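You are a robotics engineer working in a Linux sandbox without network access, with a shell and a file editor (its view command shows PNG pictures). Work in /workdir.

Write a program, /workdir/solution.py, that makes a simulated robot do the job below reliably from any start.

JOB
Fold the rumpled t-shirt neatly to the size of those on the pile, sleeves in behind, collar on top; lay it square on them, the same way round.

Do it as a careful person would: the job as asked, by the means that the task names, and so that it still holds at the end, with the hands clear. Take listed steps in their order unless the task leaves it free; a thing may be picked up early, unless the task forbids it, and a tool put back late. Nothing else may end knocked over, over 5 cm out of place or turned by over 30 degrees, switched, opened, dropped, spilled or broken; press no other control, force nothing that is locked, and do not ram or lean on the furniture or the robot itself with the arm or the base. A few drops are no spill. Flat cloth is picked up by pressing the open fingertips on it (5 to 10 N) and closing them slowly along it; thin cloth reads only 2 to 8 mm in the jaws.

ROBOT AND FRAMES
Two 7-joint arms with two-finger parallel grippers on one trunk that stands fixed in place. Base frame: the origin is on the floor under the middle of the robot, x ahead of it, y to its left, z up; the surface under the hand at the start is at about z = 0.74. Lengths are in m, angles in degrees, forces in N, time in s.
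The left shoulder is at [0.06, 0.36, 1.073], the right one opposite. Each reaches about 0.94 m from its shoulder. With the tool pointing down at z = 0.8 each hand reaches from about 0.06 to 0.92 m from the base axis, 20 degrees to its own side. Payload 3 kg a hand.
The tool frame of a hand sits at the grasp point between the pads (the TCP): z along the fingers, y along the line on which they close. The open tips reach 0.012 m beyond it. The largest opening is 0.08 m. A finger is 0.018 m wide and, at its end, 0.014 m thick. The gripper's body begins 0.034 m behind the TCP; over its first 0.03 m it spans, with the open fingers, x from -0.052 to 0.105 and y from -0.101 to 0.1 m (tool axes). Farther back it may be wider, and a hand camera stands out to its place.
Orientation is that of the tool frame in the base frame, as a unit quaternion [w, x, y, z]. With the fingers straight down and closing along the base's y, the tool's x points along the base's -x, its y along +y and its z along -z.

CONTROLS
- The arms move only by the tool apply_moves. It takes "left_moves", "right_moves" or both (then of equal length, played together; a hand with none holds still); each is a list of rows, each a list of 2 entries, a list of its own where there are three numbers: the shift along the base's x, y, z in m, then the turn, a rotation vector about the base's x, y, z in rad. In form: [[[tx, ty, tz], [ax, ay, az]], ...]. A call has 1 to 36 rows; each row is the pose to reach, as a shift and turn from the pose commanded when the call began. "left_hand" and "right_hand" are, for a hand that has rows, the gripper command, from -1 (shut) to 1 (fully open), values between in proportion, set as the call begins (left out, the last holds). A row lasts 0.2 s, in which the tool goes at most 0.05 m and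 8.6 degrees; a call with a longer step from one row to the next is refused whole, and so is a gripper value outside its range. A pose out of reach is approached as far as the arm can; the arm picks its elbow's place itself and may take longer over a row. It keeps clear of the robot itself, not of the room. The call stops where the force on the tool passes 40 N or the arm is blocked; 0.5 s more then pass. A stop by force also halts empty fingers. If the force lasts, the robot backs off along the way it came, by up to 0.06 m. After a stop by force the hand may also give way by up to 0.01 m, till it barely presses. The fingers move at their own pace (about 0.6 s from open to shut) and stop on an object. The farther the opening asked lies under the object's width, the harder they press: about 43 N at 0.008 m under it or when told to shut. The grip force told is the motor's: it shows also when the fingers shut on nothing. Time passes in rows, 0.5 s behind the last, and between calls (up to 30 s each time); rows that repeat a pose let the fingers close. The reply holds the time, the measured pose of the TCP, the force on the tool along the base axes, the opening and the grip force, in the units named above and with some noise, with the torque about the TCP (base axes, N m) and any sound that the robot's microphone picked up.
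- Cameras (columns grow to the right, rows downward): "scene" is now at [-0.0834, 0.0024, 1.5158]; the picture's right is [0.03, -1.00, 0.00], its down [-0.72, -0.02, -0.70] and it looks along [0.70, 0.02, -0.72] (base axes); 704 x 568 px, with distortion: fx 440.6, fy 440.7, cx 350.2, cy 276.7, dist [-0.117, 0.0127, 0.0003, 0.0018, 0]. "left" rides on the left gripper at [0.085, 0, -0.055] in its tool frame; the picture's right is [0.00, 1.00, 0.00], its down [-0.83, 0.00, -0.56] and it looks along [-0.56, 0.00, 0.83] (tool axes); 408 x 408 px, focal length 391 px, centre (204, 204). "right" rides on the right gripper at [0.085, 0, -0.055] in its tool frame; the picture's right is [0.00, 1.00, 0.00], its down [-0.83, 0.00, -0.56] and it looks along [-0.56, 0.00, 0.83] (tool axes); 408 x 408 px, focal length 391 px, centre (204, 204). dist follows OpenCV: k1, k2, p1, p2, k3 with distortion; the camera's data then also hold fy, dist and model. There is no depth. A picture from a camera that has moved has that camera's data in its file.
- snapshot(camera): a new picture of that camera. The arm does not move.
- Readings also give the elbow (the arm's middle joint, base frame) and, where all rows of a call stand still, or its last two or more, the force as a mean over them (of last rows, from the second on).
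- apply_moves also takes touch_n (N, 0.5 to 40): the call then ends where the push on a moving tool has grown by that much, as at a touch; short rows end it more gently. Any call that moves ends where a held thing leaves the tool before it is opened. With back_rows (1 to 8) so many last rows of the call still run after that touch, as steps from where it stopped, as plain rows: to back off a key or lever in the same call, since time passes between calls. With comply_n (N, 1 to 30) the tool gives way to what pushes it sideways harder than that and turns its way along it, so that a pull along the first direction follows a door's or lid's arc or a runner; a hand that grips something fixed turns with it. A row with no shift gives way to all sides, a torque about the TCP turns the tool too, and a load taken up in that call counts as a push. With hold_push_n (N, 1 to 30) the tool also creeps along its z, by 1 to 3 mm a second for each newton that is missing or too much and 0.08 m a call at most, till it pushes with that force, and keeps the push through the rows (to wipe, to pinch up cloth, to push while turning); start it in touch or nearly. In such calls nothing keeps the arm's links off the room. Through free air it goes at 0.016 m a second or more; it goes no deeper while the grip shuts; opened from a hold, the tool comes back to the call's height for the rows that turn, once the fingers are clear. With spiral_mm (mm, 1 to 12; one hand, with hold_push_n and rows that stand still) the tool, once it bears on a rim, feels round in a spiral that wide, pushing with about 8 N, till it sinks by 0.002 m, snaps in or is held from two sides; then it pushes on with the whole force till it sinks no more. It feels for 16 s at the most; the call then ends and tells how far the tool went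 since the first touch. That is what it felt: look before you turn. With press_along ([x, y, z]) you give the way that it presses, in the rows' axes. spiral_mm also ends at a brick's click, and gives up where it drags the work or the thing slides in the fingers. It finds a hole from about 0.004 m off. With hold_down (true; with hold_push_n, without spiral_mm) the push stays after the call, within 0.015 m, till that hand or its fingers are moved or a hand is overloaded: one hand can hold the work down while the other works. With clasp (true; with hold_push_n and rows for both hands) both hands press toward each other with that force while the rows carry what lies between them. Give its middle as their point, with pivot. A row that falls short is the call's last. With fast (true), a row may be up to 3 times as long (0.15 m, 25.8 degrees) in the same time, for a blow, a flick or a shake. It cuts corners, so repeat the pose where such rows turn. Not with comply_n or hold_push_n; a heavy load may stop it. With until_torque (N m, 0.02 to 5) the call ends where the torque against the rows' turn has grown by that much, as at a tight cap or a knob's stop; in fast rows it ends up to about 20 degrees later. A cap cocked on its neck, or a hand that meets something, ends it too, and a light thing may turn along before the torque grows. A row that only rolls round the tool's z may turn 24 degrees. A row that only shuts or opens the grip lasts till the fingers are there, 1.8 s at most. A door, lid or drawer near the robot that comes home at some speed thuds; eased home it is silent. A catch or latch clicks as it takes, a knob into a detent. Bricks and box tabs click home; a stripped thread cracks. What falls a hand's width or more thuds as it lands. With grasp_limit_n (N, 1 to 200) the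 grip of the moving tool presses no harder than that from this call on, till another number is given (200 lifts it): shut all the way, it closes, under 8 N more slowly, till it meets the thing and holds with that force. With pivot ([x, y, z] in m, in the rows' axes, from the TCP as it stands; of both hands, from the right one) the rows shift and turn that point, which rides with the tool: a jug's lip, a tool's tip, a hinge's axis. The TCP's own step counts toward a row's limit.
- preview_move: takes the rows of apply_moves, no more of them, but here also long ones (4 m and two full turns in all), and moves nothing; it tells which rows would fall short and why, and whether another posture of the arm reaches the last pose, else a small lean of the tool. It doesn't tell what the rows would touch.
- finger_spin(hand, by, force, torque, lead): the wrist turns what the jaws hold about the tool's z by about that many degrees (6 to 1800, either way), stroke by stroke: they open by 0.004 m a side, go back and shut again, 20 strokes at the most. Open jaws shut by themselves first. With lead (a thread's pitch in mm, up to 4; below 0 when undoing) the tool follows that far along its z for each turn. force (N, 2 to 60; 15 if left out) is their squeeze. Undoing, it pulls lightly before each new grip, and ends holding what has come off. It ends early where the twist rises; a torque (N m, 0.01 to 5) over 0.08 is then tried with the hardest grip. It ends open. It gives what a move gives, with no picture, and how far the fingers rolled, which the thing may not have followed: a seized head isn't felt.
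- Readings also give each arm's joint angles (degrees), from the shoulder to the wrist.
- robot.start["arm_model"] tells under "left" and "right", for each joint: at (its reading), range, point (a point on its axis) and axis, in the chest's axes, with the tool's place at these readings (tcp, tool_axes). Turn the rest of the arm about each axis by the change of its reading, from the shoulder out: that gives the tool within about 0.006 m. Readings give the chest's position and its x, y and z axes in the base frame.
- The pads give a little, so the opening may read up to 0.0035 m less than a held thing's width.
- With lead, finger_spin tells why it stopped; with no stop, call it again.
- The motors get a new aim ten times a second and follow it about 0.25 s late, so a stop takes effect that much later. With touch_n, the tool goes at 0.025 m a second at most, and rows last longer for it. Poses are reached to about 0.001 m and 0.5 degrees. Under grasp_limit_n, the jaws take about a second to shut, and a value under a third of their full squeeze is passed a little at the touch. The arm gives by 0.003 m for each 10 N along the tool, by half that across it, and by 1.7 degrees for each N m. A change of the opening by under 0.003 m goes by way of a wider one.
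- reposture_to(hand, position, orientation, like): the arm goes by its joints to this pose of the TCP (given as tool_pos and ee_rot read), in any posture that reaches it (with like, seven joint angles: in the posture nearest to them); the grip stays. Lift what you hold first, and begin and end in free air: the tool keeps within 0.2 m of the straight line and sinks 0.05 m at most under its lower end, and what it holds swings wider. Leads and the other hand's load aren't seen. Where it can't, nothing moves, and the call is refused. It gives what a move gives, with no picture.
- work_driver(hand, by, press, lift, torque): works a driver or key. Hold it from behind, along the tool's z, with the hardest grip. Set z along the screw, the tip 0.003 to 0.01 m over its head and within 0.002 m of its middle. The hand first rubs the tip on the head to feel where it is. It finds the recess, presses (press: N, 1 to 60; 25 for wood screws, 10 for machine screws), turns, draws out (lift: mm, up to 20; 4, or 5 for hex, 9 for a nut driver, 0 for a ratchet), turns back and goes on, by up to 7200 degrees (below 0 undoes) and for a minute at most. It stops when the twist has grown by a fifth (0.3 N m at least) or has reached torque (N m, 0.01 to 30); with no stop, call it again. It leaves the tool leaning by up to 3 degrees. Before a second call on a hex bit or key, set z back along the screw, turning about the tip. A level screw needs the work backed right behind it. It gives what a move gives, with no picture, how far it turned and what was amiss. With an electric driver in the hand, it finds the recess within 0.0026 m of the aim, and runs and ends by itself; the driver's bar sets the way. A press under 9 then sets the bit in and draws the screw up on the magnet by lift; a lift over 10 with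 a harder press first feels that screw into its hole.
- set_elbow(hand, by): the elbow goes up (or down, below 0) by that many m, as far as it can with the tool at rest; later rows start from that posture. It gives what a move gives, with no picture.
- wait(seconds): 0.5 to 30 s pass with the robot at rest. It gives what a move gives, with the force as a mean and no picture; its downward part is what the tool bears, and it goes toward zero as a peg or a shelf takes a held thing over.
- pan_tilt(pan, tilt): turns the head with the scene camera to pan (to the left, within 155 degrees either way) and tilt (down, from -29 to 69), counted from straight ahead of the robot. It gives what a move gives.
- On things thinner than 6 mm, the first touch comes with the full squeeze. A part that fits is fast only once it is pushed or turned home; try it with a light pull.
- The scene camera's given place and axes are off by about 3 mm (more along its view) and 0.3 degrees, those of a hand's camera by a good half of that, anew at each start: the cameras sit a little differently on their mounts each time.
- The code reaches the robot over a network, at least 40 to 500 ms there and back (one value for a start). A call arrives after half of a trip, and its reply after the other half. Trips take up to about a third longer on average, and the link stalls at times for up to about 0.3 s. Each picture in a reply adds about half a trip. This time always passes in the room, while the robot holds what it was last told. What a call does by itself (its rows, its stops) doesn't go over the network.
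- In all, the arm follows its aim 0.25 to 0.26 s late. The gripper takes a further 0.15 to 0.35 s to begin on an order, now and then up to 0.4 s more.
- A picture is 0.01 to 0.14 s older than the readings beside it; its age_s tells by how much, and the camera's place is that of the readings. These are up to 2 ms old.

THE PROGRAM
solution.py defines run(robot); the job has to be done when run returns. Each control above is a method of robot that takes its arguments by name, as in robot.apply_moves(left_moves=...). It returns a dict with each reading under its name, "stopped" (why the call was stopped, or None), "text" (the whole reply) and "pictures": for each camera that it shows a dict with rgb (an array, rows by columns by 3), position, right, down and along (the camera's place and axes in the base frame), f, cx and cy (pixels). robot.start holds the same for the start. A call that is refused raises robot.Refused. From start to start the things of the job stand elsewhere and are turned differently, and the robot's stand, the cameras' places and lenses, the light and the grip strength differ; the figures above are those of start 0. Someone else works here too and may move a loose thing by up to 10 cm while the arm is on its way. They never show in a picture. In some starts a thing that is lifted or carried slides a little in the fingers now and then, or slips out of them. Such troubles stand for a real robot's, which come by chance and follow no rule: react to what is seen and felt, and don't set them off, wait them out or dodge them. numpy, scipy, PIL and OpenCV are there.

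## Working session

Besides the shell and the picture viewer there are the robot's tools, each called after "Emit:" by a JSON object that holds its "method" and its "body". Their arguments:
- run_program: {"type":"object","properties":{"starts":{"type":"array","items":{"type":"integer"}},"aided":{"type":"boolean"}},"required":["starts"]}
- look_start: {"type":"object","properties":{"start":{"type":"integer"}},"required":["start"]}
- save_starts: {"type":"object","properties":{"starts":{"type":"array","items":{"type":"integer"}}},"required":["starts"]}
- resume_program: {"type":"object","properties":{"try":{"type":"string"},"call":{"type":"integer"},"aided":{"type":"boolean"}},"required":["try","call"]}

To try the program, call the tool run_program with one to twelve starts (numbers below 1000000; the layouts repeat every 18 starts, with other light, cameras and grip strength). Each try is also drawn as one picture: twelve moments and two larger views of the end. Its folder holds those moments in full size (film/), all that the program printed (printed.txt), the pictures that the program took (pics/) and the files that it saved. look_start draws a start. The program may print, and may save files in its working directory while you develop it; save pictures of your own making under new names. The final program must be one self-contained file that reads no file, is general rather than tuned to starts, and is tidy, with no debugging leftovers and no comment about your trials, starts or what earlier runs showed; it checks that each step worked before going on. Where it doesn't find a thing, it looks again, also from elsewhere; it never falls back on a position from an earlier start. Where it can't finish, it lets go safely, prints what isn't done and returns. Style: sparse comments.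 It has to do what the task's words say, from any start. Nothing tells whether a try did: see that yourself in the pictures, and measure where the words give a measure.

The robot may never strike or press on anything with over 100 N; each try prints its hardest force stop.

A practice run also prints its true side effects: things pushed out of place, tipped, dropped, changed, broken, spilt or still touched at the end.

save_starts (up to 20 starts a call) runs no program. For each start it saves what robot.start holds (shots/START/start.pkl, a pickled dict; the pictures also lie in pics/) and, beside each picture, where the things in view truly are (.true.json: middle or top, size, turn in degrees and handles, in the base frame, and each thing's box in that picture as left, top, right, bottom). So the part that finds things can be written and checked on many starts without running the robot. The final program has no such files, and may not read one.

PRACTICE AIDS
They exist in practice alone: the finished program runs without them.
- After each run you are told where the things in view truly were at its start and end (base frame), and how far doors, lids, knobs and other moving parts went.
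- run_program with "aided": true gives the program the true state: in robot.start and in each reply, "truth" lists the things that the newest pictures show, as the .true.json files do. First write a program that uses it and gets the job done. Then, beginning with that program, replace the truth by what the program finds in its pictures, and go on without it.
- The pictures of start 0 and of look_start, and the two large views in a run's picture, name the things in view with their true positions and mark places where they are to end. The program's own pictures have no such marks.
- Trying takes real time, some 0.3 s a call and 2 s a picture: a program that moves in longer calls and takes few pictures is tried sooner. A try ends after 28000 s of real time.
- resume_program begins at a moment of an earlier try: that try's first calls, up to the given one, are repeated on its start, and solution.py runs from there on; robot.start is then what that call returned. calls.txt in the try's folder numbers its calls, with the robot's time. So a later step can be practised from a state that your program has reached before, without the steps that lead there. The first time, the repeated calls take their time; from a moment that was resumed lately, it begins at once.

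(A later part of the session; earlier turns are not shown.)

```bash
cd /workdir; cat dev/p1_core.py
```

```text
"""Spread a rumpled t-shirt, fold it to the size of the pile and lay it on the pile.

Points and directions on the table are complex numbers x + iy in the base frame.
"""
import contextlib
import functools
import itertools

import cv2
import numpy as np
from scipy import ndimage
from scipy.spatial import cKDTree
from scipy.spatial.transform import Rotation

HANDS = ("left", "right")
SIDE = {"left": 1, "right": -1}
OTHER = {"left": "right", "right": "left"}
SHOULDER = {h: np.array([0.06, 0.36 * SIDE[h], 1.073]) for h in HANDS}
TABLE_Z = 0.742
TIP = 0.012
ARM_SPAN = 0.705

CELL = 0.002
ORIGIN = 0.15 - 0.85j
RAYS = 12
GRID = ORIGIN + CELL * (np.arange(500)[:, None] + 1j * np.arange(950))


class Trouble(Exception):
    """A step did not work; the job goes on from a fresh look."""


class Unseen(Trouble):
    """A thing was not found in the pictures."""


class Spent(Exception):
    """There is no time left to begin anew."""


def unit(z):
    return z / (np.abs(z) + 1e-12)


def dot(a, b):
    return (a * np.conj(b)).real


def xyz(p, z):
    return np.array([p.real, p.imag, z])


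def flat(p):
    return complex(p[0], p[1])


def pairs(z):
    return np.stack([np.real(z), np.imag(z)], -1)


def heading(z):
    return float(np.degrees(np.angle(z)))


def toward(degrees):
    return np.exp(1j * np.radians(degrees))


# ---------------------------------------------------------------- pictures

def project(cam, points):
    """Pixel columns and rows of base-frame points, and their depth."""
    p = points - cam["position"]
    depth = p @ cam["along"]
    x, y = (p @ cam[axis] / np.maximum(depth, 1e-3) for axis in ("right", "down"))
    k1, k2, p1, p2, k3 = cam.get("dist", np.zeros(5))
    r = np.minimum(x * x + y * y, 2.0)
    s = 1 + k1 * r + k2 * r ** 2 + k3 * r ** 3
    u = cam["f"] * (x * s + 2 * p1 * x * y + p2 * (r + 2 * x * x)) + cam["cx"]
    v = cam.get("fy", cam["f"]) * (y * s + p1 * (r + 2 * y * y) + 2 * p2 * x * y) + cam["cy"]
    return u, v, depth


def grey_balance(rgb):
    """Channel gains that make the room's grey surfaces neutral."""
    p = rgb.reshape(-1, 3)[::7].astype(np.float32)
    top = p.max(1)
    p = p[(top > 60) & (top < 245) & (top - p.min(1) < 0.25 * top)]
    return 1 / np.median(p / p.mean(1, keepdims=True), 0) if len(p) > 500 else np.ones(3)


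def colours(rgb):
    """Where the shirts' teal and their print's yellow show."""
    r, g, b = np.moveaxis(rgb + 2, -1, 0)
    teal = (g - r > 0.15 * (g + r)) & (np.abs(g - b) < 0.1 * (g + b)) & (g - r > 8)
    yellow = (g - b > 0.15 * (g + b)) & (r > 0.6 * g) & (g > 0.65 * r) & (g > 45)
    return teal, yellow


def sample(cam, points):
    """The picture's colours at a grid of points, and which of them it shows."""
    u, v, _ = project(cam, points)
    u, v = u.astype(np.float32), v.astype(np.float32)
    return cv2.remap(cam["rgb"], u, v, cv2.INTER_LINEAR), cv2.remap(cam["usable"], u, v, cv2.INTER_NEAREST) > 0


class View:
    """A picture laid on the level plane at height z, as maps over GRID."""

    def __init__(self, cam, z=TABLE_Z + 0.004):
        self.cam = cam
        self.rgb, self.seen = sample(cam, np.dstack([GRID.real, GRID.imag, np.full(GRID.shape, z)]))
        teal, yellow = colours(self.rgb)
        self.teal = teal & self.seen
        self.print = set_in(yellow & self.seen, self.teal)
        self.cloth = solid(self.teal | self.print)

    def suns(self):
        """(middle, area) of each print that shows whole or nearly."""
        parts = [b & self.print for b in blobs(grow(self.print, 0.006), 0.005)]
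        return [(GRID[part].mean(), area(part)) for part in parts]

    def rays(self, sun):
        """A number whose angle turns RAYS times as fast as the print does."""
        z = GRID[self.print] - sun
        return np.sum(unit(z[np.abs(z) < 0.07]) ** RAYS)


def set_in(spots, ground):
    """Those spots whose rim lies largely on the ground."""
    count, labels = cv2.connectedComponents(spots.astype(np.uint8))
    rim = cv2.dilate(labels.astype(np.float32), np.ones((11, 11))).astype(int) * ~spots
    share = np.bincount(rim[ground], minlength=count) / np.maximum(np.bincount(rim.ravel(), minlength=count), 1)
    return spots & (share > 0.35)[labels]


def disc(radius):
    n = 2 * int(round(radius / CELL)) + 1
    return cv2.getStructuringElement(cv2.MORPH_ELLIPSE, (n, n))


def grow(mask, by):
    op = cv2.dilate if by > 0 else cv2.erode
    return op(mask.astype(np.uint8), disc(abs(by))) > 0


def solid(mask):
    """The mask without specks, cracks and holes."""
    mask = cv2.morphologyEx(mask.astype(np.uint8), cv2.MORPH_CLOSE, disc(0.002))
    rims, _ = cv2.findContours(mask, cv2.RETR_EXTERNAL, cv2.CHAIN_APPROX_SIMPLE)
    cv2.drawContours(mask, rims, -1, 1, -1)
    return cv2.morphologyEx(mask, cv2.MORPH_OPEN, disc(0.002)) > 0


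def blobs(mask, least):
    """Connected parts of at least that area, the largest first."""
    _, labels, stats, _ = cv2.connectedComponentsWithStats(mask.astype(np.uint8))
    sizes = stats[1:, cv2.CC_STAT_AREA] * CELL ** 2
    return [labels == i + 1 for i in np.argsort(-sizes) if sizes[i] >= least]


def area(mask):
    return np.count_nonzero(mask) * CELL ** 2


def cells(points):
    c = (np.asarray(points) - ORIGIN) / CELL
    return (np.clip(np.round(c.real).astype(int), 0, GRID.shape[0] - 1),
            np.clip(np.round(c.imag).astype(int), 0, GRID.shape[1] - 1))


def paint(polygon):
    mask = np.zeros(GRID.shape, np.uint8)
    corners = np.round(pairs((polygon - ORIGIN) / CELL)[:, ::-1] * 8).astype(np.int32)
    return cv2.fillPoly(mask, [corners], 1, shift=3) > 0


def overlap(a, b):
    return np.count_nonzero(a & b) / max(np.count_nonzero(a | b), 1)


class Outline:
    """A closed line, evenly sampled anticlockwise, with outward normals."""
    STEP = 0.004

    def __init__(self, polygon):
        if np.sum((np.conj(polygon) * np.roll(polygon, -1)).imag) < 0:
            polygon = polygon[::-1]
        ring = np.append(polygon, polygon[0])
        s = np.append(0, np.cumsum(np.abs(np.diff(ring))))
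        self.points = np.interp(np.arange(0, s[-1], self.STEP), s, ring)
        self.normals = -1j * unit(np.roll(self.points, -2) - np.roll(self.points, 2))

    @classmethod
    def of(cls, mask):
        rims, _ = cv2.findContours(mask.astype(np.uint8), cv2.RETR_EXTERNAL, cv2.CHAIN_APPROX_NONE)
        rim = max(rims, key=len)[:, 0].astype(float)
        rim = ndimage.gaussian_filter1d(rim, 1.0, axis=0, mode="wrap")
        return cls(ORIGIN + CELL * (rim[:, 1] + 1j * rim[:, 0]))

    def corners(self, least=40):
        """(point, inward direction, degrees that the line turns) for each convex corner."""
        back = unit(np.roll(self.points, 7) - self.points)
        ahead = unit(np.roll(self.points, -7) - self.points)
        turn = np.degrees(np.angle(ahead / -back))
        peaks = (turn >= least) & (turn == ndimage.maximum_filter1d(turn, 11, mode="wrap"))
        return [(self.points[i], unit(back[i] + ahead[i]), turn[i]) for i in np.flatnonzero(peaks)]


# ---------------------------------------------------------------- the shirt's cut

# From the middle of the hem: real part toward the collar, imaginary part to one side.
CUT = {"hem": 0.157j, "armpit": 0.25 + 0.157j, "cuff": 0.237 + 0.19j, "sleeve": 0.31 + 0.241j,
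       "shoulder": 0.385 + 0.14j, "yoke": 0.417 + 0.07j, "neck": 0.435 + 0.053j}
NAPE = 0.423
LENGTH = CUT["neck"].real
CHEST = 0.29


def mirrored(z, side):
    return z if side > 0 else np.conj(z)


class Shape:
    """The shirt's outline in its own axes, lying flat or with parts folded in."""

    def __init__(self, points):
        self.points, self.line = points, Outline(points)
        self.centre = self.line.points.mean()
        self.tree = cKDTree(np.hstack([pairs(self.line.points), 0.03 * pairs(self.line.normals)]))

    def folded(self, outward, at):
        kept = []
        for a, b in zip(self.points, np.roll(self.points, -1)):
            da, db = dot(a, outward) - at, dot(b, outward) - at
            if da <= 0:
                kept.append(a)
            if da * db < 0:
                kept.append(a + (b - a) * da / (da - db))
        return Shape(np.array(kept))

    def sides_in(self, half_width, sides=(1, -1)):
        return functools.reduce(lambda shape, side: shape.folded(1j * side, half_width), sides, self)


FLAT = Shape(np.array([*CUT.values(), NAPE, *np.conj(list(CUT.values()))[::-1]]))
BODY_PANEL = FLAT.sides_in(CUT["hem"].imag)
SLEEVES = {side: FLAT.folded(-1j * side, -CUT["hem"].imag - 0.001) for side in (1, -1)}
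FOLDED = FLAT.sides_in(0.09).folded(-1, -LENGTH / 2)


class Layout:
    """A shape set on the table so that it explains as much as it can of an outline."""

    def __init__(self, mask, shape=FLAT, roughly=None):
        self.mask, self.shape, self.line = mask, shape, Outline.of(mask)
        fits = [self.refine(*guess) for guess in self.guesses(roughly)]
        self.score, self.origin, self.axis = max(fits, key=lambda f: f[0])
        self.match = overlap(mask, paint(self.place(shape.points)))
        self.corners = self.line.corners()

    def place(self, z):
        return self.origin + self.axis * z

    def local(self, z):
        return (z - self.origin) / self.axis

    def guesses(self, roughly):
        p, n = self.line.points[::2], self.line.normals[::2]
        q, m = self.shape.line.points[::2] - self.shape.centre, self.shape.line.normals[::2]
        centre, found = p.mean(), []
        for axis in toward(np.arange(0, 360, 6)):
            if roughly is None or dot(axis, roughly) > 0.75:
                i, j = np.nonzero(dot(n[:, None], m * axis) > 0.98)
                votes = (p[i] - q[j] * axis - centre) / 0.01
                hist = np.histogram2d(votes.real, votes.imag, 61, [[-30.5, 30.5]] * 2)[0]
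                hist = ndimage.gaussian_filter(hist, 0.9)
                a, b = np.unravel_index(hist.argmax(), hist.shape)
                found.append((hist.max(), centre + 0.01 * complex(a - 30, b - 30) - self.shape.centre * axis, axis))
        return [f[1:] for f in sorted(found, key=lambda f: -f[0])[:24]]

    def matches(self, origin, axis):
        z = (self.line.points[::2] - origin) / axis
        gap, j = self.shape.tree.query(np.hstack([pairs(z), 0.03 * pairs(self.line.normals[::2] / axis)]))
        return z, self.shape.line.points[j], self.shape.line.normals[j], gap

    def refine(self, origin, axis):
        centre = self.shape.centre
        for width in (0.025, 0.02, 0.015, 0.012, 0.01, 0.01):
            z, q, m, gap = self.matches(origin, axis)
            w = np.exp(-0.5 * (gap / width) ** 2)
            rows = np.stack([m.real, m.imag, dot(1j * (q - centre), m)], 1)
            step = np.linalg.solve(rows.T @ (rows * w[:, None]) + np.diag([0.5, 0.5, 0.02]), rows.T @ (w * dot(z - q, m)))
            origin += axis * (complex(step[0], step[1]) - 1j * centre * step[2])
            axis *= np.exp(1j * step[2])
        ring = pairs(self.shape.points).astype(np.float32)
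        beyond = np.array([cv2.pointPolygonTest(ring, (c.real, c.imag), True) for c in z]) < -0.02
        return 2 * Outline.STEP * (w.sum() - 0.5 * beyond.sum()), origin, axis

    def corner(self, name, side, within=0.03):
        """The outline's corner at that point of the pattern, if it shows."""
        z, points = mirrored(CUT[name], side), FLAT.points
        i = int(np.argmin(np.abs(points - z)))
        inward = self.axis * unit(unit(points[i - 1] - z) + unit(points[(i + 1) % len(points)] - z))
        near = [c[0] for c in self.corners if abs(c[0] - self.place(z)) < within and dot(c[1], inward) > 0.75]
        return min(near, key=lambda c: abs(c - self.place(z)), default=None)

    def nearest(self, z):
        return self.line.points[np.argmin(np.abs(self.line.points - self.place(z)))]

    def shows(self, a, b):
        """The share of a line in the shirt's axes along which the cloth ends."""
        return np.mean([abs(self.nearest(z) - self.place(z)) < 0.02 for z in np.linspace(a, b, 20)])

    def misfit(self):
        """How far the outline and the shape's lie apart, but for their worst twentieth."""
        gaps = np.abs(self.line.points[:, None] - self.place(self.shape.line.points))
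        return max(np.percentile(gaps.min(axis), 95) for axis in (0, 1))

    def rim(self, z, outward):
        """Where the cloth ends, going from a point in a direction, both in the shirt's axes."""
        ray = self.place(z + outward * np.arange(0, 0.5, 0.001))
        return ray[max(np.argmin(self.mask[cells(ray)]) - 1, 0)]

    def covers(self, shape):
        region = paint(self.place(shape.points))
        return area(region & grow(self.mask, 0.006)) / area(region)

    def excess(self, by=0.012):
        return area(self.mask & ~grow(paint(self.place(self.shape.points)), by))


class Box:
    """The rectangle round a folded shirt; its axis points from the fold to the collar."""

    def __init__(self, layout):
        own = layout.matches(layout.origin, layout.axis)[3] < 0.025
        points, normals = layout.line.points[::2][own], layout.line.normals[::2][own]
        self.axis = layout.axis
        for least in (0.6, 0.8):
            turn = (normals / self.axis) ** 4
            self.axis *= np.exp(0.25j * np.angle(turn[turn.real > least].sum()))
        z, n = points / self.axis, normals / self.axis
        edges = z.imag[n.imag < -0.9], z.imag[n.imag > 0.9], z.real[n.real < -0.9]
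        if min(map(len, edges)) < 3:
            raise Trouble("an edge of the folded shirt does not show")
        right, left, fold = map(np.median, edges)
        self.fold = self.axis * complex(fold, (left + right) / 2)
        self.width, self.length = left - right, z.real.max() - fold

    @property
    def centre(self):
        return self.fold + self.axis * self.length / 2

    def corners(self, margin):
        a, b = self.length / 2 + margin, self.width / 2 + margin
        return self.centre + self.axis * np.array([a + 1j * b, -a + 1j * b, -a - 1j * b, a - 1j * b])


def folded_shirt(view):
    """The layout and the print's middle of the neatest folded shirt that lies print up."""
    fits = []
    for (sun, _), blob in itertools.product(view.suns(), blobs(view.cloth, 0.02)):
        if blob[cells(sun)]:
            layouts = [Layout(blob & (np.abs(GRID - sun) < 0.22), FOLDED, 1j ** k) for k in range(4)]
            fits += [(f, sun) for f in layouts if f.score > 0.25 and abs(f.place(CHEST) - sun) < 0.04]
    if not fits:
        raise Unseen("the pile was not found")
    return max(fits, key=lambda f: f[0].score - 5 * abs(f[0].place(CHEST) - f[1]))
```

```bash
cd /workdir; cat dev/p2_arms.py
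```

```text
# ---------------------------------------------------------------- arms

DOWN = Rotation.from_quat([0, 1, 0, 0])
BODY = np.array([[x, y, z] for x in np.linspace(-0.052, 0.105, 9) for y in np.linspace(-0.101, 0.101, 11)
                 for z in (-0.034, -0.064, -0.1)])
CAMERA = np.array([0.085, 0, -0.055])
SIGHT = np.array([-0.454, 0, 0.891])


class Pose:
    """A hand's place, the heading that its camera faces, and the fingers' lean from straight down (degrees)."""

    def __init__(self, p, z, yaw, lean=0j):
        self.p, self.z, self.yaw, self.lean = complex(p), float(z), float(yaw), complex(lean)

    def but(self, **changes):
        return Pose(**{**vars(self), **changes})

    def blend(self, other, s):
        return Pose(**{k: v + s * (getattr(other, k) - v) for k, v in vars(self).items()})

    @property
    def position(self):
        return xyz(self.p, self.z)

    @property
    def rotation(self):
        return tilt(self.lean) * Rotation.from_euler("z", self.yaw, degrees=True) * DOWN

    def body(self):
        return self.position + self.rotation.apply(BODY)

    def wrist(self):
        return self.position + self.rotation.apply([0, 0, -0.2])

    def clears_table(self):
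        return self.body()[:, 2].min() > TABLE_Z + 0.012


def tilt(lean):
    return Rotation.from_rotvec(xyz(-1j * lean, 0), degrees=True)


def wrist_yaw(hand, yaw):
    """The same heading, counted within the turn that this wrist can make."""
    middle = -70 * SIDE[hand]
    return (yaw - middle + 180) % 360 - 180 + middle


def span(hand, pose):
    """How far the wrist has to be from the shoulder."""
    fingers = tilt(pose.lean).apply([0, 0, -1])
    v = pose.position - 0.207 * fingers - SHOULDER[hand]
    along = v @ fingers
    return float(np.hypot(along, np.linalg.norm(v - along * fingers) - 0.088))


def leaning(hand, pose, margin=0.015):
    """The pose with as much more lean away from the shoulder as the reach asks and the table allows."""
    away, best = unit(pose.p - flat(SHOULDER[hand])), pose
    for more in range(3, 66, 3):
        trial = pose.but(lean=pose.lean + more * away)
        if span(hand, best) <= ARM_SPAN - margin or not trial.clears_table():
            break
        best = trial
    return best


def feasible(stop):
    """Whether the hands reach these poses and leave each other room."""
    if any(span(hand, pose) > ARM_SPAN for hand, pose in stop.items()):
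        return False
    if len(stop) == 1:
        return True
    a, b = stop.values()
    return np.linalg.norm(a.wrist() - b.wrist()) > 0.22 and cKDTree(a.body()).query(b.body())[0].min() > 0.025


def spaced(stop):
    """The stop with one wrist leaned away from the other as far as they need."""
    if len(stop) == 2:
        for more, (hand, pose) in itertools.product(range(0, 36, 4), stop.items()):
            trial = {**stop, hand: pose.but(lean=pose.lean + more * unit(flat(stop[OTHER[hand]].wrist() - pose.wrist())))}
            if trial[hand].clears_table() and feasible(trial):
                return trial
    return stop


def above(poses, height):
    return spaced({h: leaning(h, p.but(z=p.z + height), 0) for h, p in poses.items()})


def apart(poses):
    """The poses with each hand far enough to its own side for the arms to rise past each other."""
    lack = max(0.3 - (poses["left"].p - poses["right"].p).imag, 0) if len(poses) == 2 else 0
    return above({h: p.but(p=p.p + 0.5j * SIDE[h] * lack) for h, p in poses.items()}, 0)


def approach(poses):
    return [apart(above(poses, 0.12)), above(poses, 0.1)]


def level(centre, z, width, lean=8, across=1j):
    """Both hands on one line, their cameras outward."""
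    return spaced({h: leaning(h, Pose(centre + SIDE[h] * across * width / 2, z, heading(across / 1j) - 90 * SIDE[h],
                                      -lean * SIDE[h] * across)) for h in HANDS})


class Arms:
    def __init__(self, robot):
        self.robot, self.now = robot, robot.start
        self.gains = {name: grey_balance(cam["rgb"]) for name, cam in robot.start["pictures"].items()}
        self.postures = {h: np.array(self.now[h + "_joint angles"], float) for h in HANDS}
        self.shut, self.rested = set(), set()

    def call(self, name, **args):
        try:
            reply = getattr(self.robot, name)(**args)
        except self.robot.Refused as why:
            raise Trouble(f"{name} was refused: {why}")
        if "left_tool_pos" in reply:
            self.now = reply
        return reply

    def position(self, hand):
        return np.array(self.now[hand + "_tool_pos"], float)

    def rotation(self, hand):
        return Rotation.from_quat(np.roll(self.now[hand + "_ee_rot"], -1))

    def pose(self, hand):
        rotation, position = self.rotation(hand), self.position(hand)
        fingers = rotation.apply([0, 0, 1])
        lean = unit(flat(fingers)) * np.degrees(np.arccos(np.clip(-fingers[2], -1, 1)))
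        yaw = heading(flat((tilt(lean).inv() * rotation).apply([-1, 0, 0])))
        return Pose(flat(position), position[2], wrist_yaw(hand, yaw), lean)

    def holds(self, hand):
        return hand in self.shut and self.now[hand + "_grip_width"] > 0.0005

    def push(self, hand):
        return self.now[hand + "_wrist_force"][2]

    def picture(self, name):
        cam = dict(self.call("snapshot", camera=name)["pictures"][name])
        gain = self.gains.setdefault(name, grey_balance(cam["rgb"]))
        cam["rgb"] = cv2.GaussianBlur((cam["rgb"] * gain).astype(np.float32), (0, 0), 0.6)
        usable = np.ones(cam["rgb"].shape[:2], np.uint8)
        if name in HANDS:
            usable[int(0.72 * len(usable)):] = 0
        for hand in HANDS:
            if hand != name:
                self.blot_out(hand, cam, usable)
        cam["usable"] = usable
        return cam

    def blot_out(self, hand, cam, usable):
        """Mark where this arm may hide the table in a picture."""
        tcp, rotation = self.position(hand), self.rotation(hand)
        joints = [SHOULDER[hand] - [0, 0, 0.3], SHOULDER[hand], np.array(self.now[hand + "_elbow"]),
                  tcp + rotation.apply([0, 0, -0.21]), tcp + rotation.apply([0, 0, -0.13])]
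        balls = [(a + s * (b - a), 0.085) for a, b in zip(joints, joints[1:]) for s in np.linspace(0, 1, 10)]
        balls += [(tcp + rotation.apply([0, y, -0.065]), 0.04) for y in np.linspace(-0.08, 0.08, 5)]
        balls += [(tcp + rotation.apply(CAMERA), 0.025), (tcp + rotation.apply([0, 0, -0.015]), 0.022)]
        for centre, radius in balls:
            u, v, depth = project(cam, centre)
            if depth > 0.15 and depth > 0.6 * np.linalg.norm(centre - cam["position"]):
                cv2.circle(usable, (int(u), int(v)), int(cam["f"] * radius / depth), 0, -1)

    def rows(self, route, step):
        """Short steps through a list of stops, each a pose for every hand that moves."""
        here, rows = {h: self.pose(h) for h in route[0]}, []
        for stop in route:
            count = max(max(np.linalg.norm(stop[h].position - here[h].position) / step,
                            np.hypot(stop[h].yaw - here[h].yaw, abs(stop[h].lean - here[h].lean)) / 7.8) for h in here)
            count = max(1, int(np.ceil(count)))
            rows += [{h: here[h].blend(stop[h], (k + 1) / count) for h in here} for k in range(count)]
            here = stop
        return rows

    def shifts(self, rows):
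        return {h + "_moves": [[(row[h].position - self.position(h)).tolist(),
                                (row[h].rotation * self.rotation(h).inv()).as_rotvec().tolist()] for row in rows]
                for h in rows[0]}

    def grips(self, opening):
        for hand, width in opening.items():
            (self.shut.add if width == 0 else self.shut.discard)(hand)
        return {h + "_hand": width / 0.04 - 1 for h, width in opening.items()}

    def gap(self, stop):
        return max(np.linalg.norm(pose.position - self.position(h)) for h, pose in stop.items())

    def move(self, *route, step=0.045, opening=None, slack=0.015, **options):
        """Go through the stops; raise Trouble on a lost hold, a blow or a pose not reached."""
        rows, grips = self.rows(route, step), self.grips(opening or {})
        held = [h for h in HANDS if self.holds(h)]
        while rows:
            part = rows[:33]
            reply = self.call("apply_moves", **self.shifts(part), **grips, **options)
            if not all(self.holds(h) for h in held):
                raise Trouble("the cloth slipped out of a hand")
            if reply["stopped"] and "touch_n" in options:
                return False
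            # A row that falls a little short ends the call; the rest of the way follows in the next.
            gaps = [self.gap(row) for row in part]
            last = len(part) - 1 if gaps[-1] <= slack else int(np.argmin(gaps))
            if gaps[-1] > slack and (reply["stopped"] or gaps[last] > 0.025 or last in (0, len(rows) - 1)):
                raise Trouble(f"a move ended {gaps[-1]:.3f} m short ({reply['stopped'] or 'out of reach'})")
            rows = rows[last + 1:] and self.rows(rows[last + 1:], 0.048)
        return True

    def can(self, *route):
        rows = self.rows(route, 0.1)
        rows = rows[::-1][::len(rows) // 36 + 1][::-1]
        return "fall short" not in self.call("preview_move", **self.shifts(rows))["text"]

    def reposture(self, hand, pose):
        """Go to a pose by the joints, in the posture nearest to the arm's first."""
        self.call("reposture_to", hand=hand, position=pose.position.tolist(),
                  orientation=np.roll(pose.rotation.as_quat(), 1).tolist(), like=self.postures[hand].tolist())

    def unwind(self, hand):
        """Return to the arm's first resting posture if it has wandered off."""
        angles = np.array(self.now[hand + "_joint angles"], float)
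        if hand not in self.rested:
            self.rested.add(hand)
            self.postures[hand] = angles
        note("posture", hand, np.round(angles - self.postures[hand]).tolist())
        if np.abs(angles - self.postures[hand]).max() > 35:
            with contextlib.suppress(Trouble):
                self.reposture(hand, self.pose(hand))

    def stand(self, hands, rows, opening=None, **options):
        still = {h + "_moves": [[[0, 0, 0], [0, 0, 0]]] * rows for h in hands}
        return self.call("apply_moves", **still, **self.grips(opening or {}), **options)
```

```bash
cd /workdir; sed -n 1,420p dev/p3_job.py
```

```text
# ---------------------------------------------------------------- the work place

JAWS = 0.042
HANG_Z = TABLE_Z + 0.53
NEAREST_X = 0.36
LAST_START = 1300
TIME_LIMIT = 1900


class Bench:
    """What the cameras tell of the table, and the hands' basic moves on it."""

    def __init__(self, robot):
        self.arms = Arms(robot)
        self.pile, self.home, self.shirt = None, None, None
        self.edge, self.middle, self.scene_error, self.searches = 0.3, 0.0, 0j, 0

    def look_elsewhere(self):
        self.searches += 1
        with contextlib.suppress(Trouble):
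            self.park()
            for hand in HANDS:
                self.stand_aside(hand)
        with contextlib.suppress(Trouble):
            self.arms.call("pan_tilt", pan=(0, -25, 25)[self.searches % 3], tilt=46)

    def find_room(self):
        """Find the pile, the table's front edge and the free strip beside the pile."""
        cam = self.arms.picture("scene")
        layout, _ = folded_shirt(View(cam, TABLE_Z + 0.03))
        centre = layout.place(FOLDED.centre)
        view = View(cam)
        r, g, b = np.moveaxis(view.rgb + 2, -1, 0)
        wood = view.seen & (r - b > 0.1 * (r + b)) & (r > g) & ~grow(view.cloth, 0.01) & (GRID.real < centre.real)
        share = wood[:, np.abs(GRID[0].imag - centre.imag - 0.3) < 0.2].mean(1)
        if share.max() < 0.3:
            raise Unseen("the table's edge was not found")
        self.edge = GRID[np.flatnonzero(share > 0.5 * share.max())[-1], 0].real
        self.middle = centre.imag + 0.38
        self.park()
        self.measure_pile(centre)

    def look_down(self, hand, point, z, slant):
        """A close picture from the hand's camera, from straight above or at a slant."""
        yaw = -90 * SIDE[hand]
        pose = Pose(0, 0, yaw, (slant - 27) * toward(yaw))
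        tcp = xyz(point, z) - pose.rotation.apply(CAMERA + 0.42 * SIGHT)
        self.arms.move({hand: leaning(hand, pose.but(p=flat(tcp), z=tcp[2]))}, slack=0.08)
        return self.arms.picture(hand)

    def top_view(self, point):
        """A view from above on the level of the print near this point, and that level."""
        hand = min(HANDS, key=lambda h: abs(point - flat(SHOULDER[h])))
        z, suns, slopes = TABLE_Z + 0.04, [], []
        for slant in (27, 0):
            cam = self.look_down(hand, point, z, slant)
            near = [sun for sun, _ in View(cam, z).suns() if abs(sun - point) < 0.16]
            if not near:
                raise Unseen("no print shows on the pile")
            suns.append(min(near, key=lambda sun: abs(sun - point)))
            slopes.append((flat(cam["position"]) - suns[-1]) / (cam["position"][2] - z))
        peek(self, "top", hand)
        z += dot(suns[0] - suns[1], slopes[1] - slopes[0]) / abs(slopes[1] - slopes[0]) ** 2
        if not TABLE_Z < z < TABLE_Z + 0.15:
            raise Unseen("the two views of the pile do not agree")
        return View(cam, z), z

    def measure_pile(self, point):
        view, z = self.top_view(point)
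        if self.pile and z > self.pile_z + 0.008:
            raise Unseen("something lies on the pile")
        layout, sun = folded_shirt(view)
        self.pile, self.pile_z, self.sun = Box(layout), z, sun
        self.sun_area, self.rays = area(view.print & layout.mask), view.rays(sun)
        if self.home is None:
            self.middle = self.pile.corners(0).imag.max() + 0.28
        self.park()
        self.arms.call("pan_tilt", pan=heading(complex(self.edge + 0.3, self.middle - 0.12)), tilt=46)
        self.scene_error = 0j
        self.scene_error = self.pile_shift(self.arms.picture("scene")) or 0j
        note("pile", self.pile_z, self.pile.centre, heading(self.pile.axis), self.pile.width, self.pile.length, self.sun, self.sun_area, self.scene_error, self.edge, self.middle, abs(self.rays), heading(self.rays) / 12)

    @property
    def near_line(self):
        """Where a shirt drawn toward the robot ends: on the table, and with its far side in reach."""
        farthest = np.sqrt(max(0.8 ** 2 - (abs(self.middle) + 0.17) ** 2, 0)) - 0.29
        return max(min(max(self.edge + 0.03, NEAREST_X + 0.05), farthest), self.edge + 0.02, NEAREST_X + 0.01)

    def pile_shift(self, cam):
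        """How far the scene camera sees the pile's print from where it was measured; None if it is hidden."""
        view = View({**cam, "usable": np.ones_like(cam["usable"])}, self.pile_z)
        shifts = [sun - self.sun - self.scene_error for sun, size in view.suns() if size > 0.7 * self.sun_area]
        return min((shift for shift in shifts if abs(shift) < 0.125), key=abs, default=None)

    def pile_mask(self, cam):
        """Where the pile stands or hides the table from this camera."""
        corners, eye = self.pile.corners(0.012), flat(cam["position"])
        shadow = eye + (corners - eye) * (cam["position"][2] - TABLE_Z) / (cam["position"][2] - self.pile_z)
        hull = cv2.convexHull(pairs(np.append(corners, shadow)).astype(np.float32))[:, 0]
        return paint(hull[:, 0] + 1j * hull[:, 1])

    def parked(self, hand):
        return leaning(hand, Pose(complex(self.edge + 0.24, self.middle + 0.26 * SIDE[hand]), 1.14, -90 * SIDE[hand]))

    def park(self):
        arms = self.arms
        raised = apart({h: arms.pose(h).but(z=max(arms.pose(h).z, TABLE_Z + 0.12)) for h in HANDS})
        try:
            arms.move(raised, {h: self.parked(h) for h in HANDS}, opening=dict.fromkeys(HANDS, JAWS), slack=0.05)
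        except Trouble:
            if min(arms.pose(h).z for h in HANDS) < TABLE_Z + 0.09:
                raise
            for hand in sorted(HANDS, key=lambda h: arms.gap({h: self.parked(h)})):
                arms.reposture(hand, self.parked(hand))
        for hand in HANDS:
            arms.unwind(hand)

    def stand_aside(self, hand):
        y = max(self.middle + 0.42, 0.5) if hand == "left" else min(self.middle - 0.45, -0.56)
        self.arms.move({hand: Pose(complex(0.48, y), 1.14, -90 * SIDE[hand])}, opening={hand: JAWS}, slack=0.05)

    def survey(self, cameras=("scene", *HANDS)):
        """The shirt's footprint: what no camera shows as bare table."""
        views = [View(self.arms.picture(name)) for name in cameras]
        cloth = np.any([v.cloth for v in views], 0)
        for name, v in zip(cameras, views):
            cloth &= ~v.seen | grow(v.cloth, 0.006 if name == "scene" else 0.002)
        self.views, self.cloth = views, cloth
        beside = (GRID.real > self.edge - 0.04) & (np.abs(GRID.imag - self.middle) < 0.48) & ~self.pile_mask(views[0].cam)
        parts = blobs(grow(grow(cloth & beside, -0.004), 0.004), 0.015)
        if not parts:
            raise Unseen("the shirt was not found")
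        self.shirt = cloth & beside & grow(parts[0], 0.006)
        self.print = max((v.print & self.shirt for v in views), key=area)
        return self.shirt

    def clears_pile(self, pose, margin=0.001):
        body = np.vstack([pose.body(), pose.position + pose.rotation.apply([[0, y, TIP] for y in (-0.04, 0, 0.04)])])
        z = (body[:, 0] + 1j * body[:, 1] - self.pile.centre) / self.pile.axis
        over = (np.abs(z.real) < self.pile.length / 2 + 0.015) & (np.abs(z.imag) < self.pile.width / 2 + 0.015)
        return not np.any(over & (body[:, 2] < self.pile_z + margin))

    def pinch_poses(self, hand, point, closing, play):
        """(cost, pose) for the ways in which this hand can set both fingertips round a point."""
        found = []
        for off, flip, lean in itertools.product(np.arange(-play, play + 1, 15), (0, 180), (0, 7, 14, -10, -20, -30)):
            yaw = wrist_yaw(hand, heading(closing) + 90 + off + flip)
            pose = Pose(point, TABLE_Z + TIP, yaw, lean * toward(yaw))
            twist = abs(yaw - heading(point - flat(SHOULDER[hand])) + 45 * SIDE[hand])
            if twist < 150 and span(hand, pose.but(z=pose.z + 0.03)) < ARM_SPAN and self.clears_pile(pose):
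                found.append((abs(off) / 20 + abs(lean) / 30 + max(0, twist - 60) / 90, pose))
        return sorted(found, key=lambda f: f[0])[:24]

    def pinch_plans(self, spots, play=30, cost=0.0, **facts):
        """Ways to pinch {hand: (point, closing direction)}, each with its cost and poses."""
        if min(point.real for point, _ in spots.values()) < max(self.edge + 0.01, NEAREST_X - 0.03):
            return []
        choices = itertools.product(*[self.pinch_poses(hand, *spot, play) for hand, spot in spots.items()])
        return [dict(facts, cost=cost + sum(f[0] for f in choice), poses=dict(zip(spots, [f[1] for f in choice])))
                for choice in choices]

    def pair_plans(self, a, b, closing=None, play=30, cost=0.0, **facts):
        """Ways to pinch two points, one with each hand; by default the jaws close across the line between them."""
        closing = closing or 1j * (a - b)
        return [plan for left, right in ((a, b), (b, a)) if unit(left - right).imag > -0.35
                for plan in self.pinch_plans({"left": (left, closing), "right": (right, closing)}, play,
                                             cost + 1 - unit(left - right).imag, **facts)]

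    def best_plan(self, plans, then=lambda poses: []):
        """The cheapest plan that the arms can follow, with the stops that come after the pinch."""
        routes = ((plan, [plan["poses"], *then(plan["poses"])]) for plan in sorted(plans, key=lambda plan: plan["cost"])
                  if feasible(plan["poses"]))
        for plan, route in itertools.islice((r for r in routes if all(map(feasible, r[1]))), 10):
            if self.arms.can(*approach(plan["poses"]), *route):
                return plan
            note("preview refused", [(h, p.p, p.yaw, p.lean) for h, p in plan["poses"].items()])
        return None

    def drift(self, hand, point):
        """How far the cloth round a point lies from where the survey had it."""
        view = View(self.arms.picture(hand))
        window = view.seen & (np.abs(GRID - point) < 0.06) & ~self.pile_mask(view.cam)
        rows, cols = np.nonzero(window)
        if area(window) < 0.002:
            return 0j
        misses = {complex(a, b): np.mean(view.cloth[window] != self.cloth[np.clip(rows - a, 0, len(GRID) - 1), cols - b])
                  for a in range(-10, 11) for b in range(-10, 11)}
        best = min(misses, key=lambda s: misses[s] + 0.0004 * abs(s) ** 2)
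        note("drift", hand, best * CELL, round(misses[best], 3), round(misses[0j], 3))
        if misses[best] > 0.2:
            raise Trouble("the cloth is not where it was seen")
        return best * CELL

    def hover(self, poses, opening=JAWS):
        """Bring the open hands over the cloth; gives the poses as their own cameras correct them."""
        if len(poses) == 1 and not self.arms.shut:
            self.stand_aside(OTHER[next(iter(poses))])
        self.arms.move(*approach(poses), opening=dict.fromkeys(poses, opening), slack=0.03)
        return {h: p.but(p=p.p + self.drift(h, p.p)) if p.z < self.pile_z else p for h, p in poses.items()}

    def touch(self, poses, press):
        """Set the open fingertips on the cloth and press."""
        arms = self.arms
        arms.move(*[{h: p.but(z=p.z + gap) for h, p in poses.items()} for gap in (0.04, 0.013)], step=0.035)
        for _ in range(6):
            arms.stand(poses, 6, hold_push_n=press)
            if all(arms.push(h) > 0.42 * press for h in poses):
                return
        raise Trouble("the fingertips met nothing")

    def pinch(self, poses):
        """Pinch the cloth, again harder and farther in where a hand gets none; gives the hands' poses."""
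        arms, empty, centre = self.arms, self.hover(poses), GRID[self.shirt].mean()
        for press in (6, 9, 9):
            self.touch(empty, press)
            for _ in range(3):
                if not arms.stand(empty, 5, dict.fromkeys(empty, 0), hold_push_n=press)["stopped"]:
                    break
            empty = {h: p.but(p=p.p + 0.007 * unit(centre - p.p)) for h, p in empty.items() if not arms.holds(h)}
            if not empty:
                return {h: arms.pose(h) for h in poses}
            note("REPINCH", list(empty), [arms.pose(h).z for h in empty])
            arms.move({h: arms.pose(h).but(z=arms.pose(h).z + 0.025) for h in empty})
            arms.stand(empty, 2, dict.fromkeys(empty, JAWS))
        raise Trouble("the fingers shut on nothing")

    def let_go(self, hands, sweep=0j):
        """Open, brush the held edge down in the direction of sweep, and rise."""
        arms = self.arms
        arms.stand(hands, 2, dict.fromkeys(hands, JAWS))
        swept = above({h: arms.pose(h).but(p=arms.pose(h).p + sweep) for h in hands}, 0)
        arms.move(swept, above(swept, 0.07), step=0.02, slack=0.05)

    def push_pile(self, shift, lean, gap):
        """Slide the pile sideways as a whole, with the right hand's open fingertips low against its side."""
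        arms, way = self.arms, unit(shift)
        side = self.pile.centre - way * (self.pile.width / 2 + 0.015)
        low = Pose(side - gap * way, TABLE_Z + TIP + 0.003, wrist_yaw("right", heading(-way)), lean * way)
        self.park()
        self.stand_aside("left")
        arms.move({"right": leaning("right", low.but(z=low.z + 0.15))}, {"right": low.but(z=low.z + 0.07)},
                  opening={"right": 0.08})
        arms.move({"right": low}, step=0.01, touch_n=6)
        if arms.pose("right").z < low.z + 0.004:
            peek(self, "push0", "scene")
            arms.move({"right": low.but(p=side + shift)}, step=0.01, touch_n=15)
            peek(self, "push1", "scene", "right")
        end = arms.pose("right")
        done = max(dot(end.p - side, way), 0)
        note("pushed", shift, done)
        self.shift_pile(done * way)
        back = end.but(p=end.p - min(done, gap) * way, z=end.z + 0.003)
        arms.move({"right": back}, {"right": back.but(z=back.z + 0.12)}, step=0.02)
        if done < 0.005:
            raise Trouble("the pile could not be pushed")

    def shift_pile(self, shift):
        self.pile.fold += shift
        self.sun += shift

    def bring_pile(self, shift):
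        """Move the pile to where both hands reach it, and note where it belongs."""
        self.home = self.home or self.pile.centre
        self.push_pile(shift, 0, 0.015)
        self.measure_pile(self.pile.centre)

    def return_pile(self):
        """Push the pile back to its place; the fingers lean, to pass under whatever lies on top."""
        with contextlib.suppress(Trouble):
            while self.home and (self.pile.centre - self.home).imag > 0.012:
                self.push_pile(self.home - self.pile.centre, 28, 0.04)
            self.home = None


# ---------------------------------------------------------------- spreading

class Spreader(Bench):
    """Hangs the shirt from ever better points until it lies flat, print up."""
    passes = 0

    def trail(self, hand):
        """Hang the shirt from one hand and trail it out across the free strip."""
        side, x = SIDE[hand], self.edge + 0.16
        first, last = (max(self.middle, 0) + y for y in (-0.26, 0.26)) if side > 0 else (self.middle + 0.2, self.middle - 0.22)
        start, yaw = self.arms.pose(hand), -90 * side
        route = [start.but(z=max(start.z, TABLE_Z + 0.2)), Pose(complex(x, first), HANG_Z + 0.05, yaw),
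                 Pose(complex(x, first + 0.04 * side), HANG_Z - 0.08, yaw), Pose(complex(x, last), TABLE_Z + 0.12, yaw)]
        self.arms.move(*[{hand: leaning(hand, p)} for p in route], slack=0.06)

    def take_corner(self):
        centre, plans = GRID[self.shirt].mean(), []
        for (point, inward, turn), hand in itertools.product(Outline.of(self.shirt).corners(25), HANDS):
            cost = 3.3 * ((hand == "right") - min(turn, 90) / 45 - abs(point - centre) / 0.05)
            plans += self.pinch_plans({hand: (point + 0.02 * inward, inward)}, 75, cost)
        plan = self.best_plan(plans)
        if not plan:
            raise Trouble("no corner of the shirt is in reach")
        self.pinch(plan["poses"])
        return next(iter(plan["poses"]))

    def take_tip(self, hand):
        """Pinch the end of the shirt that trails farthest from the other hand."""
        self.arms.move({hand: self.parked(hand)}, slack=0.05)
        held, plans = self.arms.pose(OTHER[hand]).p, []
        for point, inward, turn in Outline.of(self.survey(("scene", hand))).corners(35):
            if abs(point - held) > 0.27:
                cost = -100 * abs(point - held) - 0.05 * min(turn, 90)
                plans += self.pinch_plans({hand: (point + 0.018 * inward, 1j * (held - point))}, 75, cost)
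        plan = self.best_plan(plans)
        if not plan:
            raise Trouble("the trailing tip is out of reach")
        draw(self, "tip", [plan["poses"][hand].p])
        self.pinch(plan["poses"])

    def hang(self, taut, top):
        """Lift what both hands hold and pull it taut; gives how far they are apart."""
        arms = self.arms
        now = {h: arms.pose(h) for h in HANDS}
        between = now["left"].p - now["right"].p
        centre, width, across = now["right"].p + between / 2, abs(between) - 0.015, unit(between)
        spot, low = complex(max(self.edge + 0.08, NEAREST_X + 0.05), self.middle), TABLE_Z + 0.14
        route = [{h: leaning(h, p.but(p=p.p - 0.007 * SIDE[h] * across, z=low)) for h, p in now.items()}]
        route += [level(centre + s * (spot - centre), low + s * (top - low), width, across=across * (1j / across) ** s)
                  for s in (0.33, 0.67, 1)]
        arms.move(*route, slack=0.04)
        reached = arms.move(level(spot, top, taut), step=0.008, touch_n=2.0, slack=0.05)
        peek(self, "hang")
        note("hang", taut, abs(arms.pose("left").p - arms.pose("right").p), reached)
        return abs(arms.pose("left").p - arms.pose("right").p) - (0 if reached else 0.006)

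    def hanging(self):
        """How far the shirt hangs down from the hands, and whether its print faces the robot."""
        x, y, top = (self.arms.position("left") + self.arms.position("right")) / 2
        ys, zs = np.meshgrid(y + np.arange(-0.2, 0.2, CELL), np.arange(top, TABLE_Z, -CELL))
        rgb, seen = sample(self.arms.picture("scene"), np.dstack([np.full_like(ys, x), ys, zs]))
        teal, yellow = colours(rgb)
        parts = blobs(solid(teal & seen), 0.01)
        if not parts:
            return LENGTH, True
        shown = set_in(yellow, teal) & (np.abs(ys - y) < 0.16) & (top - zs < 0.36)
        note("hanging", CELL * np.flatnonzero(parts[0].any(1))[-1], area(shown))
        return CELL * np.flatnonzero(parts[0].any(1))[-1], area(shown) > 0.001

    def farthest(self, width, z, wanted):
        """The point of the strip, up to the wanted x, to which both hands can take an edge at this height."""
        for x in np.arange(wanted, NEAREST_X + 0.25, -0.01):
            if feasible(level(complex(x + 0.02, self.middle), z, width)):
                break
        return complex(x, self.middle)

    def lay_away(self, width, depth):
        """Draw the hanging shirt out away from the robot; the side that faced the robot ends up on top."""
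        near = complex(NEAREST_X, self.middle)
        far = self.farthest(width, TABLE_Z + 0.03, max(depth, 0.25) + max(NEAREST_X + 0.04, self.edge + 0.02))
        touch = TABLE_Z + max(depth + 0.01 - np.clip(self.edge - NEAREST_X, 0, 0.05), 0.2)
        note("lay_away", far, depth)
        self.arms.move(level(near, self.arms.pose("left").z, width), level(near, touch, width),
                       level(far - 0.08, TABLE_Z + 0.07, width, 0), level(far, TABLE_Z + 0.022, width, 0),
                       step=0.04, slack=0.04)
        self.let_go(HANDS, 0.035)

    def lay_toward(self, width, depth, sweep=0.035):
        """Draw the hanging shirt out toward the robot; the side that faced away ends up on top."""
        near, clear = complex(self.near_line, self.middle), TABLE_Z + depth + 0.04
        far = self.farthest(width, clear, near.real + depth + 0.12)
        touch = TABLE_Z + min(depth, (far - near).real)
        note("lay_toward", near, far, depth)
        self.arms.move(level(far - 0.06, clear, width), *[level(far, clear, width)] * 3, level(far, touch, width),
                       level(near + 0.08, TABLE_Z + 0.07, width, 0), level(near, TABLE_Z + 0.022, width, 0),
                       step=0.04, slack=0.04)
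        self.let_go(HANDS, -sweep)

    def edge_plans(self, layout):
        """Plans to take the shirt by a side or by the hem, as far as their corners show."""
        plans, hems, wide = [], {}, layout.covers(BODY_PANEL) > 0.88
        for side in (1, -1):
            hem, armpit, tip, shoulder = (mirrored(CUT[name], side) for name in ("hem", "armpit", "sleeve", "shoulder"))
            hems[side] = layout.corner("hem", side)
            low = hems[side] or layout.nearest(hem)
            tops = [(layout.corner("sleeve", side) or layout.nearest(tip), tip, 0.45, 0)]
            if wide:
                # Hung from its shoulder the shirt is square; every third time, the sleeve is drawn out instead.
                top = layout.rim(armpit - 0.007j * side, 1) - 0.006 * layout.axis
                tops.append((top, shoulder, 0.4, -3 if self.passes % 3 else 3))
            inward = -1j * side * layout.axis
            awkward = 2 * (wide and (inward.real > 0) != (area(self.print) > 0.001))
            for top, ideal, depth, cost in tops:
                errors = abs(low - layout.place(hem)), abs(top - layout.place(ideal))
                if max(errors) < 0.07 and layout.shows(hem, armpit) > 0.35:
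                    along = unit(top - low)
                    ends = low + along * (0.016 - 0.003j * side), top - along * (0.006 + 0.012j * side)
                    taut = max(abs(ends[0] - ends[1]) + 0.006, abs(ideal - hem) - 0.015)
                    plans += self.pair_plans(*ends, cost=cost + awkward + 40 * sum(errors), taut=taut, depth=depth)
        if None not in hems.values() and not wide:
            along = unit(hems[1] - hems[-1])
            ends = [hems[side] - 0.016 * side * along + 0.003 * layout.axis for side in (1, -1)]
            plans += self.pair_plans(*ends, cost=4, taut=2 * CUT["hem"].imag - 0.026, depth=LENGTH)
        return plans

    def shake_out(self):
        """Hang the shirt from a corner and from the point farthest from it, and lay it down."""
        hand = self.take_corner()
        self.trail(hand)
        self.take_tip(OTHER[hand])
        self.lay_away(self.hang(0.56, HANG_Z), self.hanging()[0])

    def spread(self, layout):
        plan = layout.score > 0.3 and self.passes % 7 < 6 and self.best_plan(self.edge_plans(layout))
        if plan:
            note("STEP edge", plan["cost"], plan["taut"], plan["depth"])
            self.pinch(plan["poses"])
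            self.passes += 1
            width, depth = self.hang(plan["taut"], TABLE_Z + plan["depth"] + 0.07), plan["depth"]
            room = self.farthest(width, TABLE_Z + 0.03, 1.0).real - max(self.edge - 0.07, NEAREST_X - 0.03)
            lay = self.lay_away if self.hanging()[1] and room > depth else self.lay_toward
            lay(width, depth)
        else:
            note("STEP ends")
```

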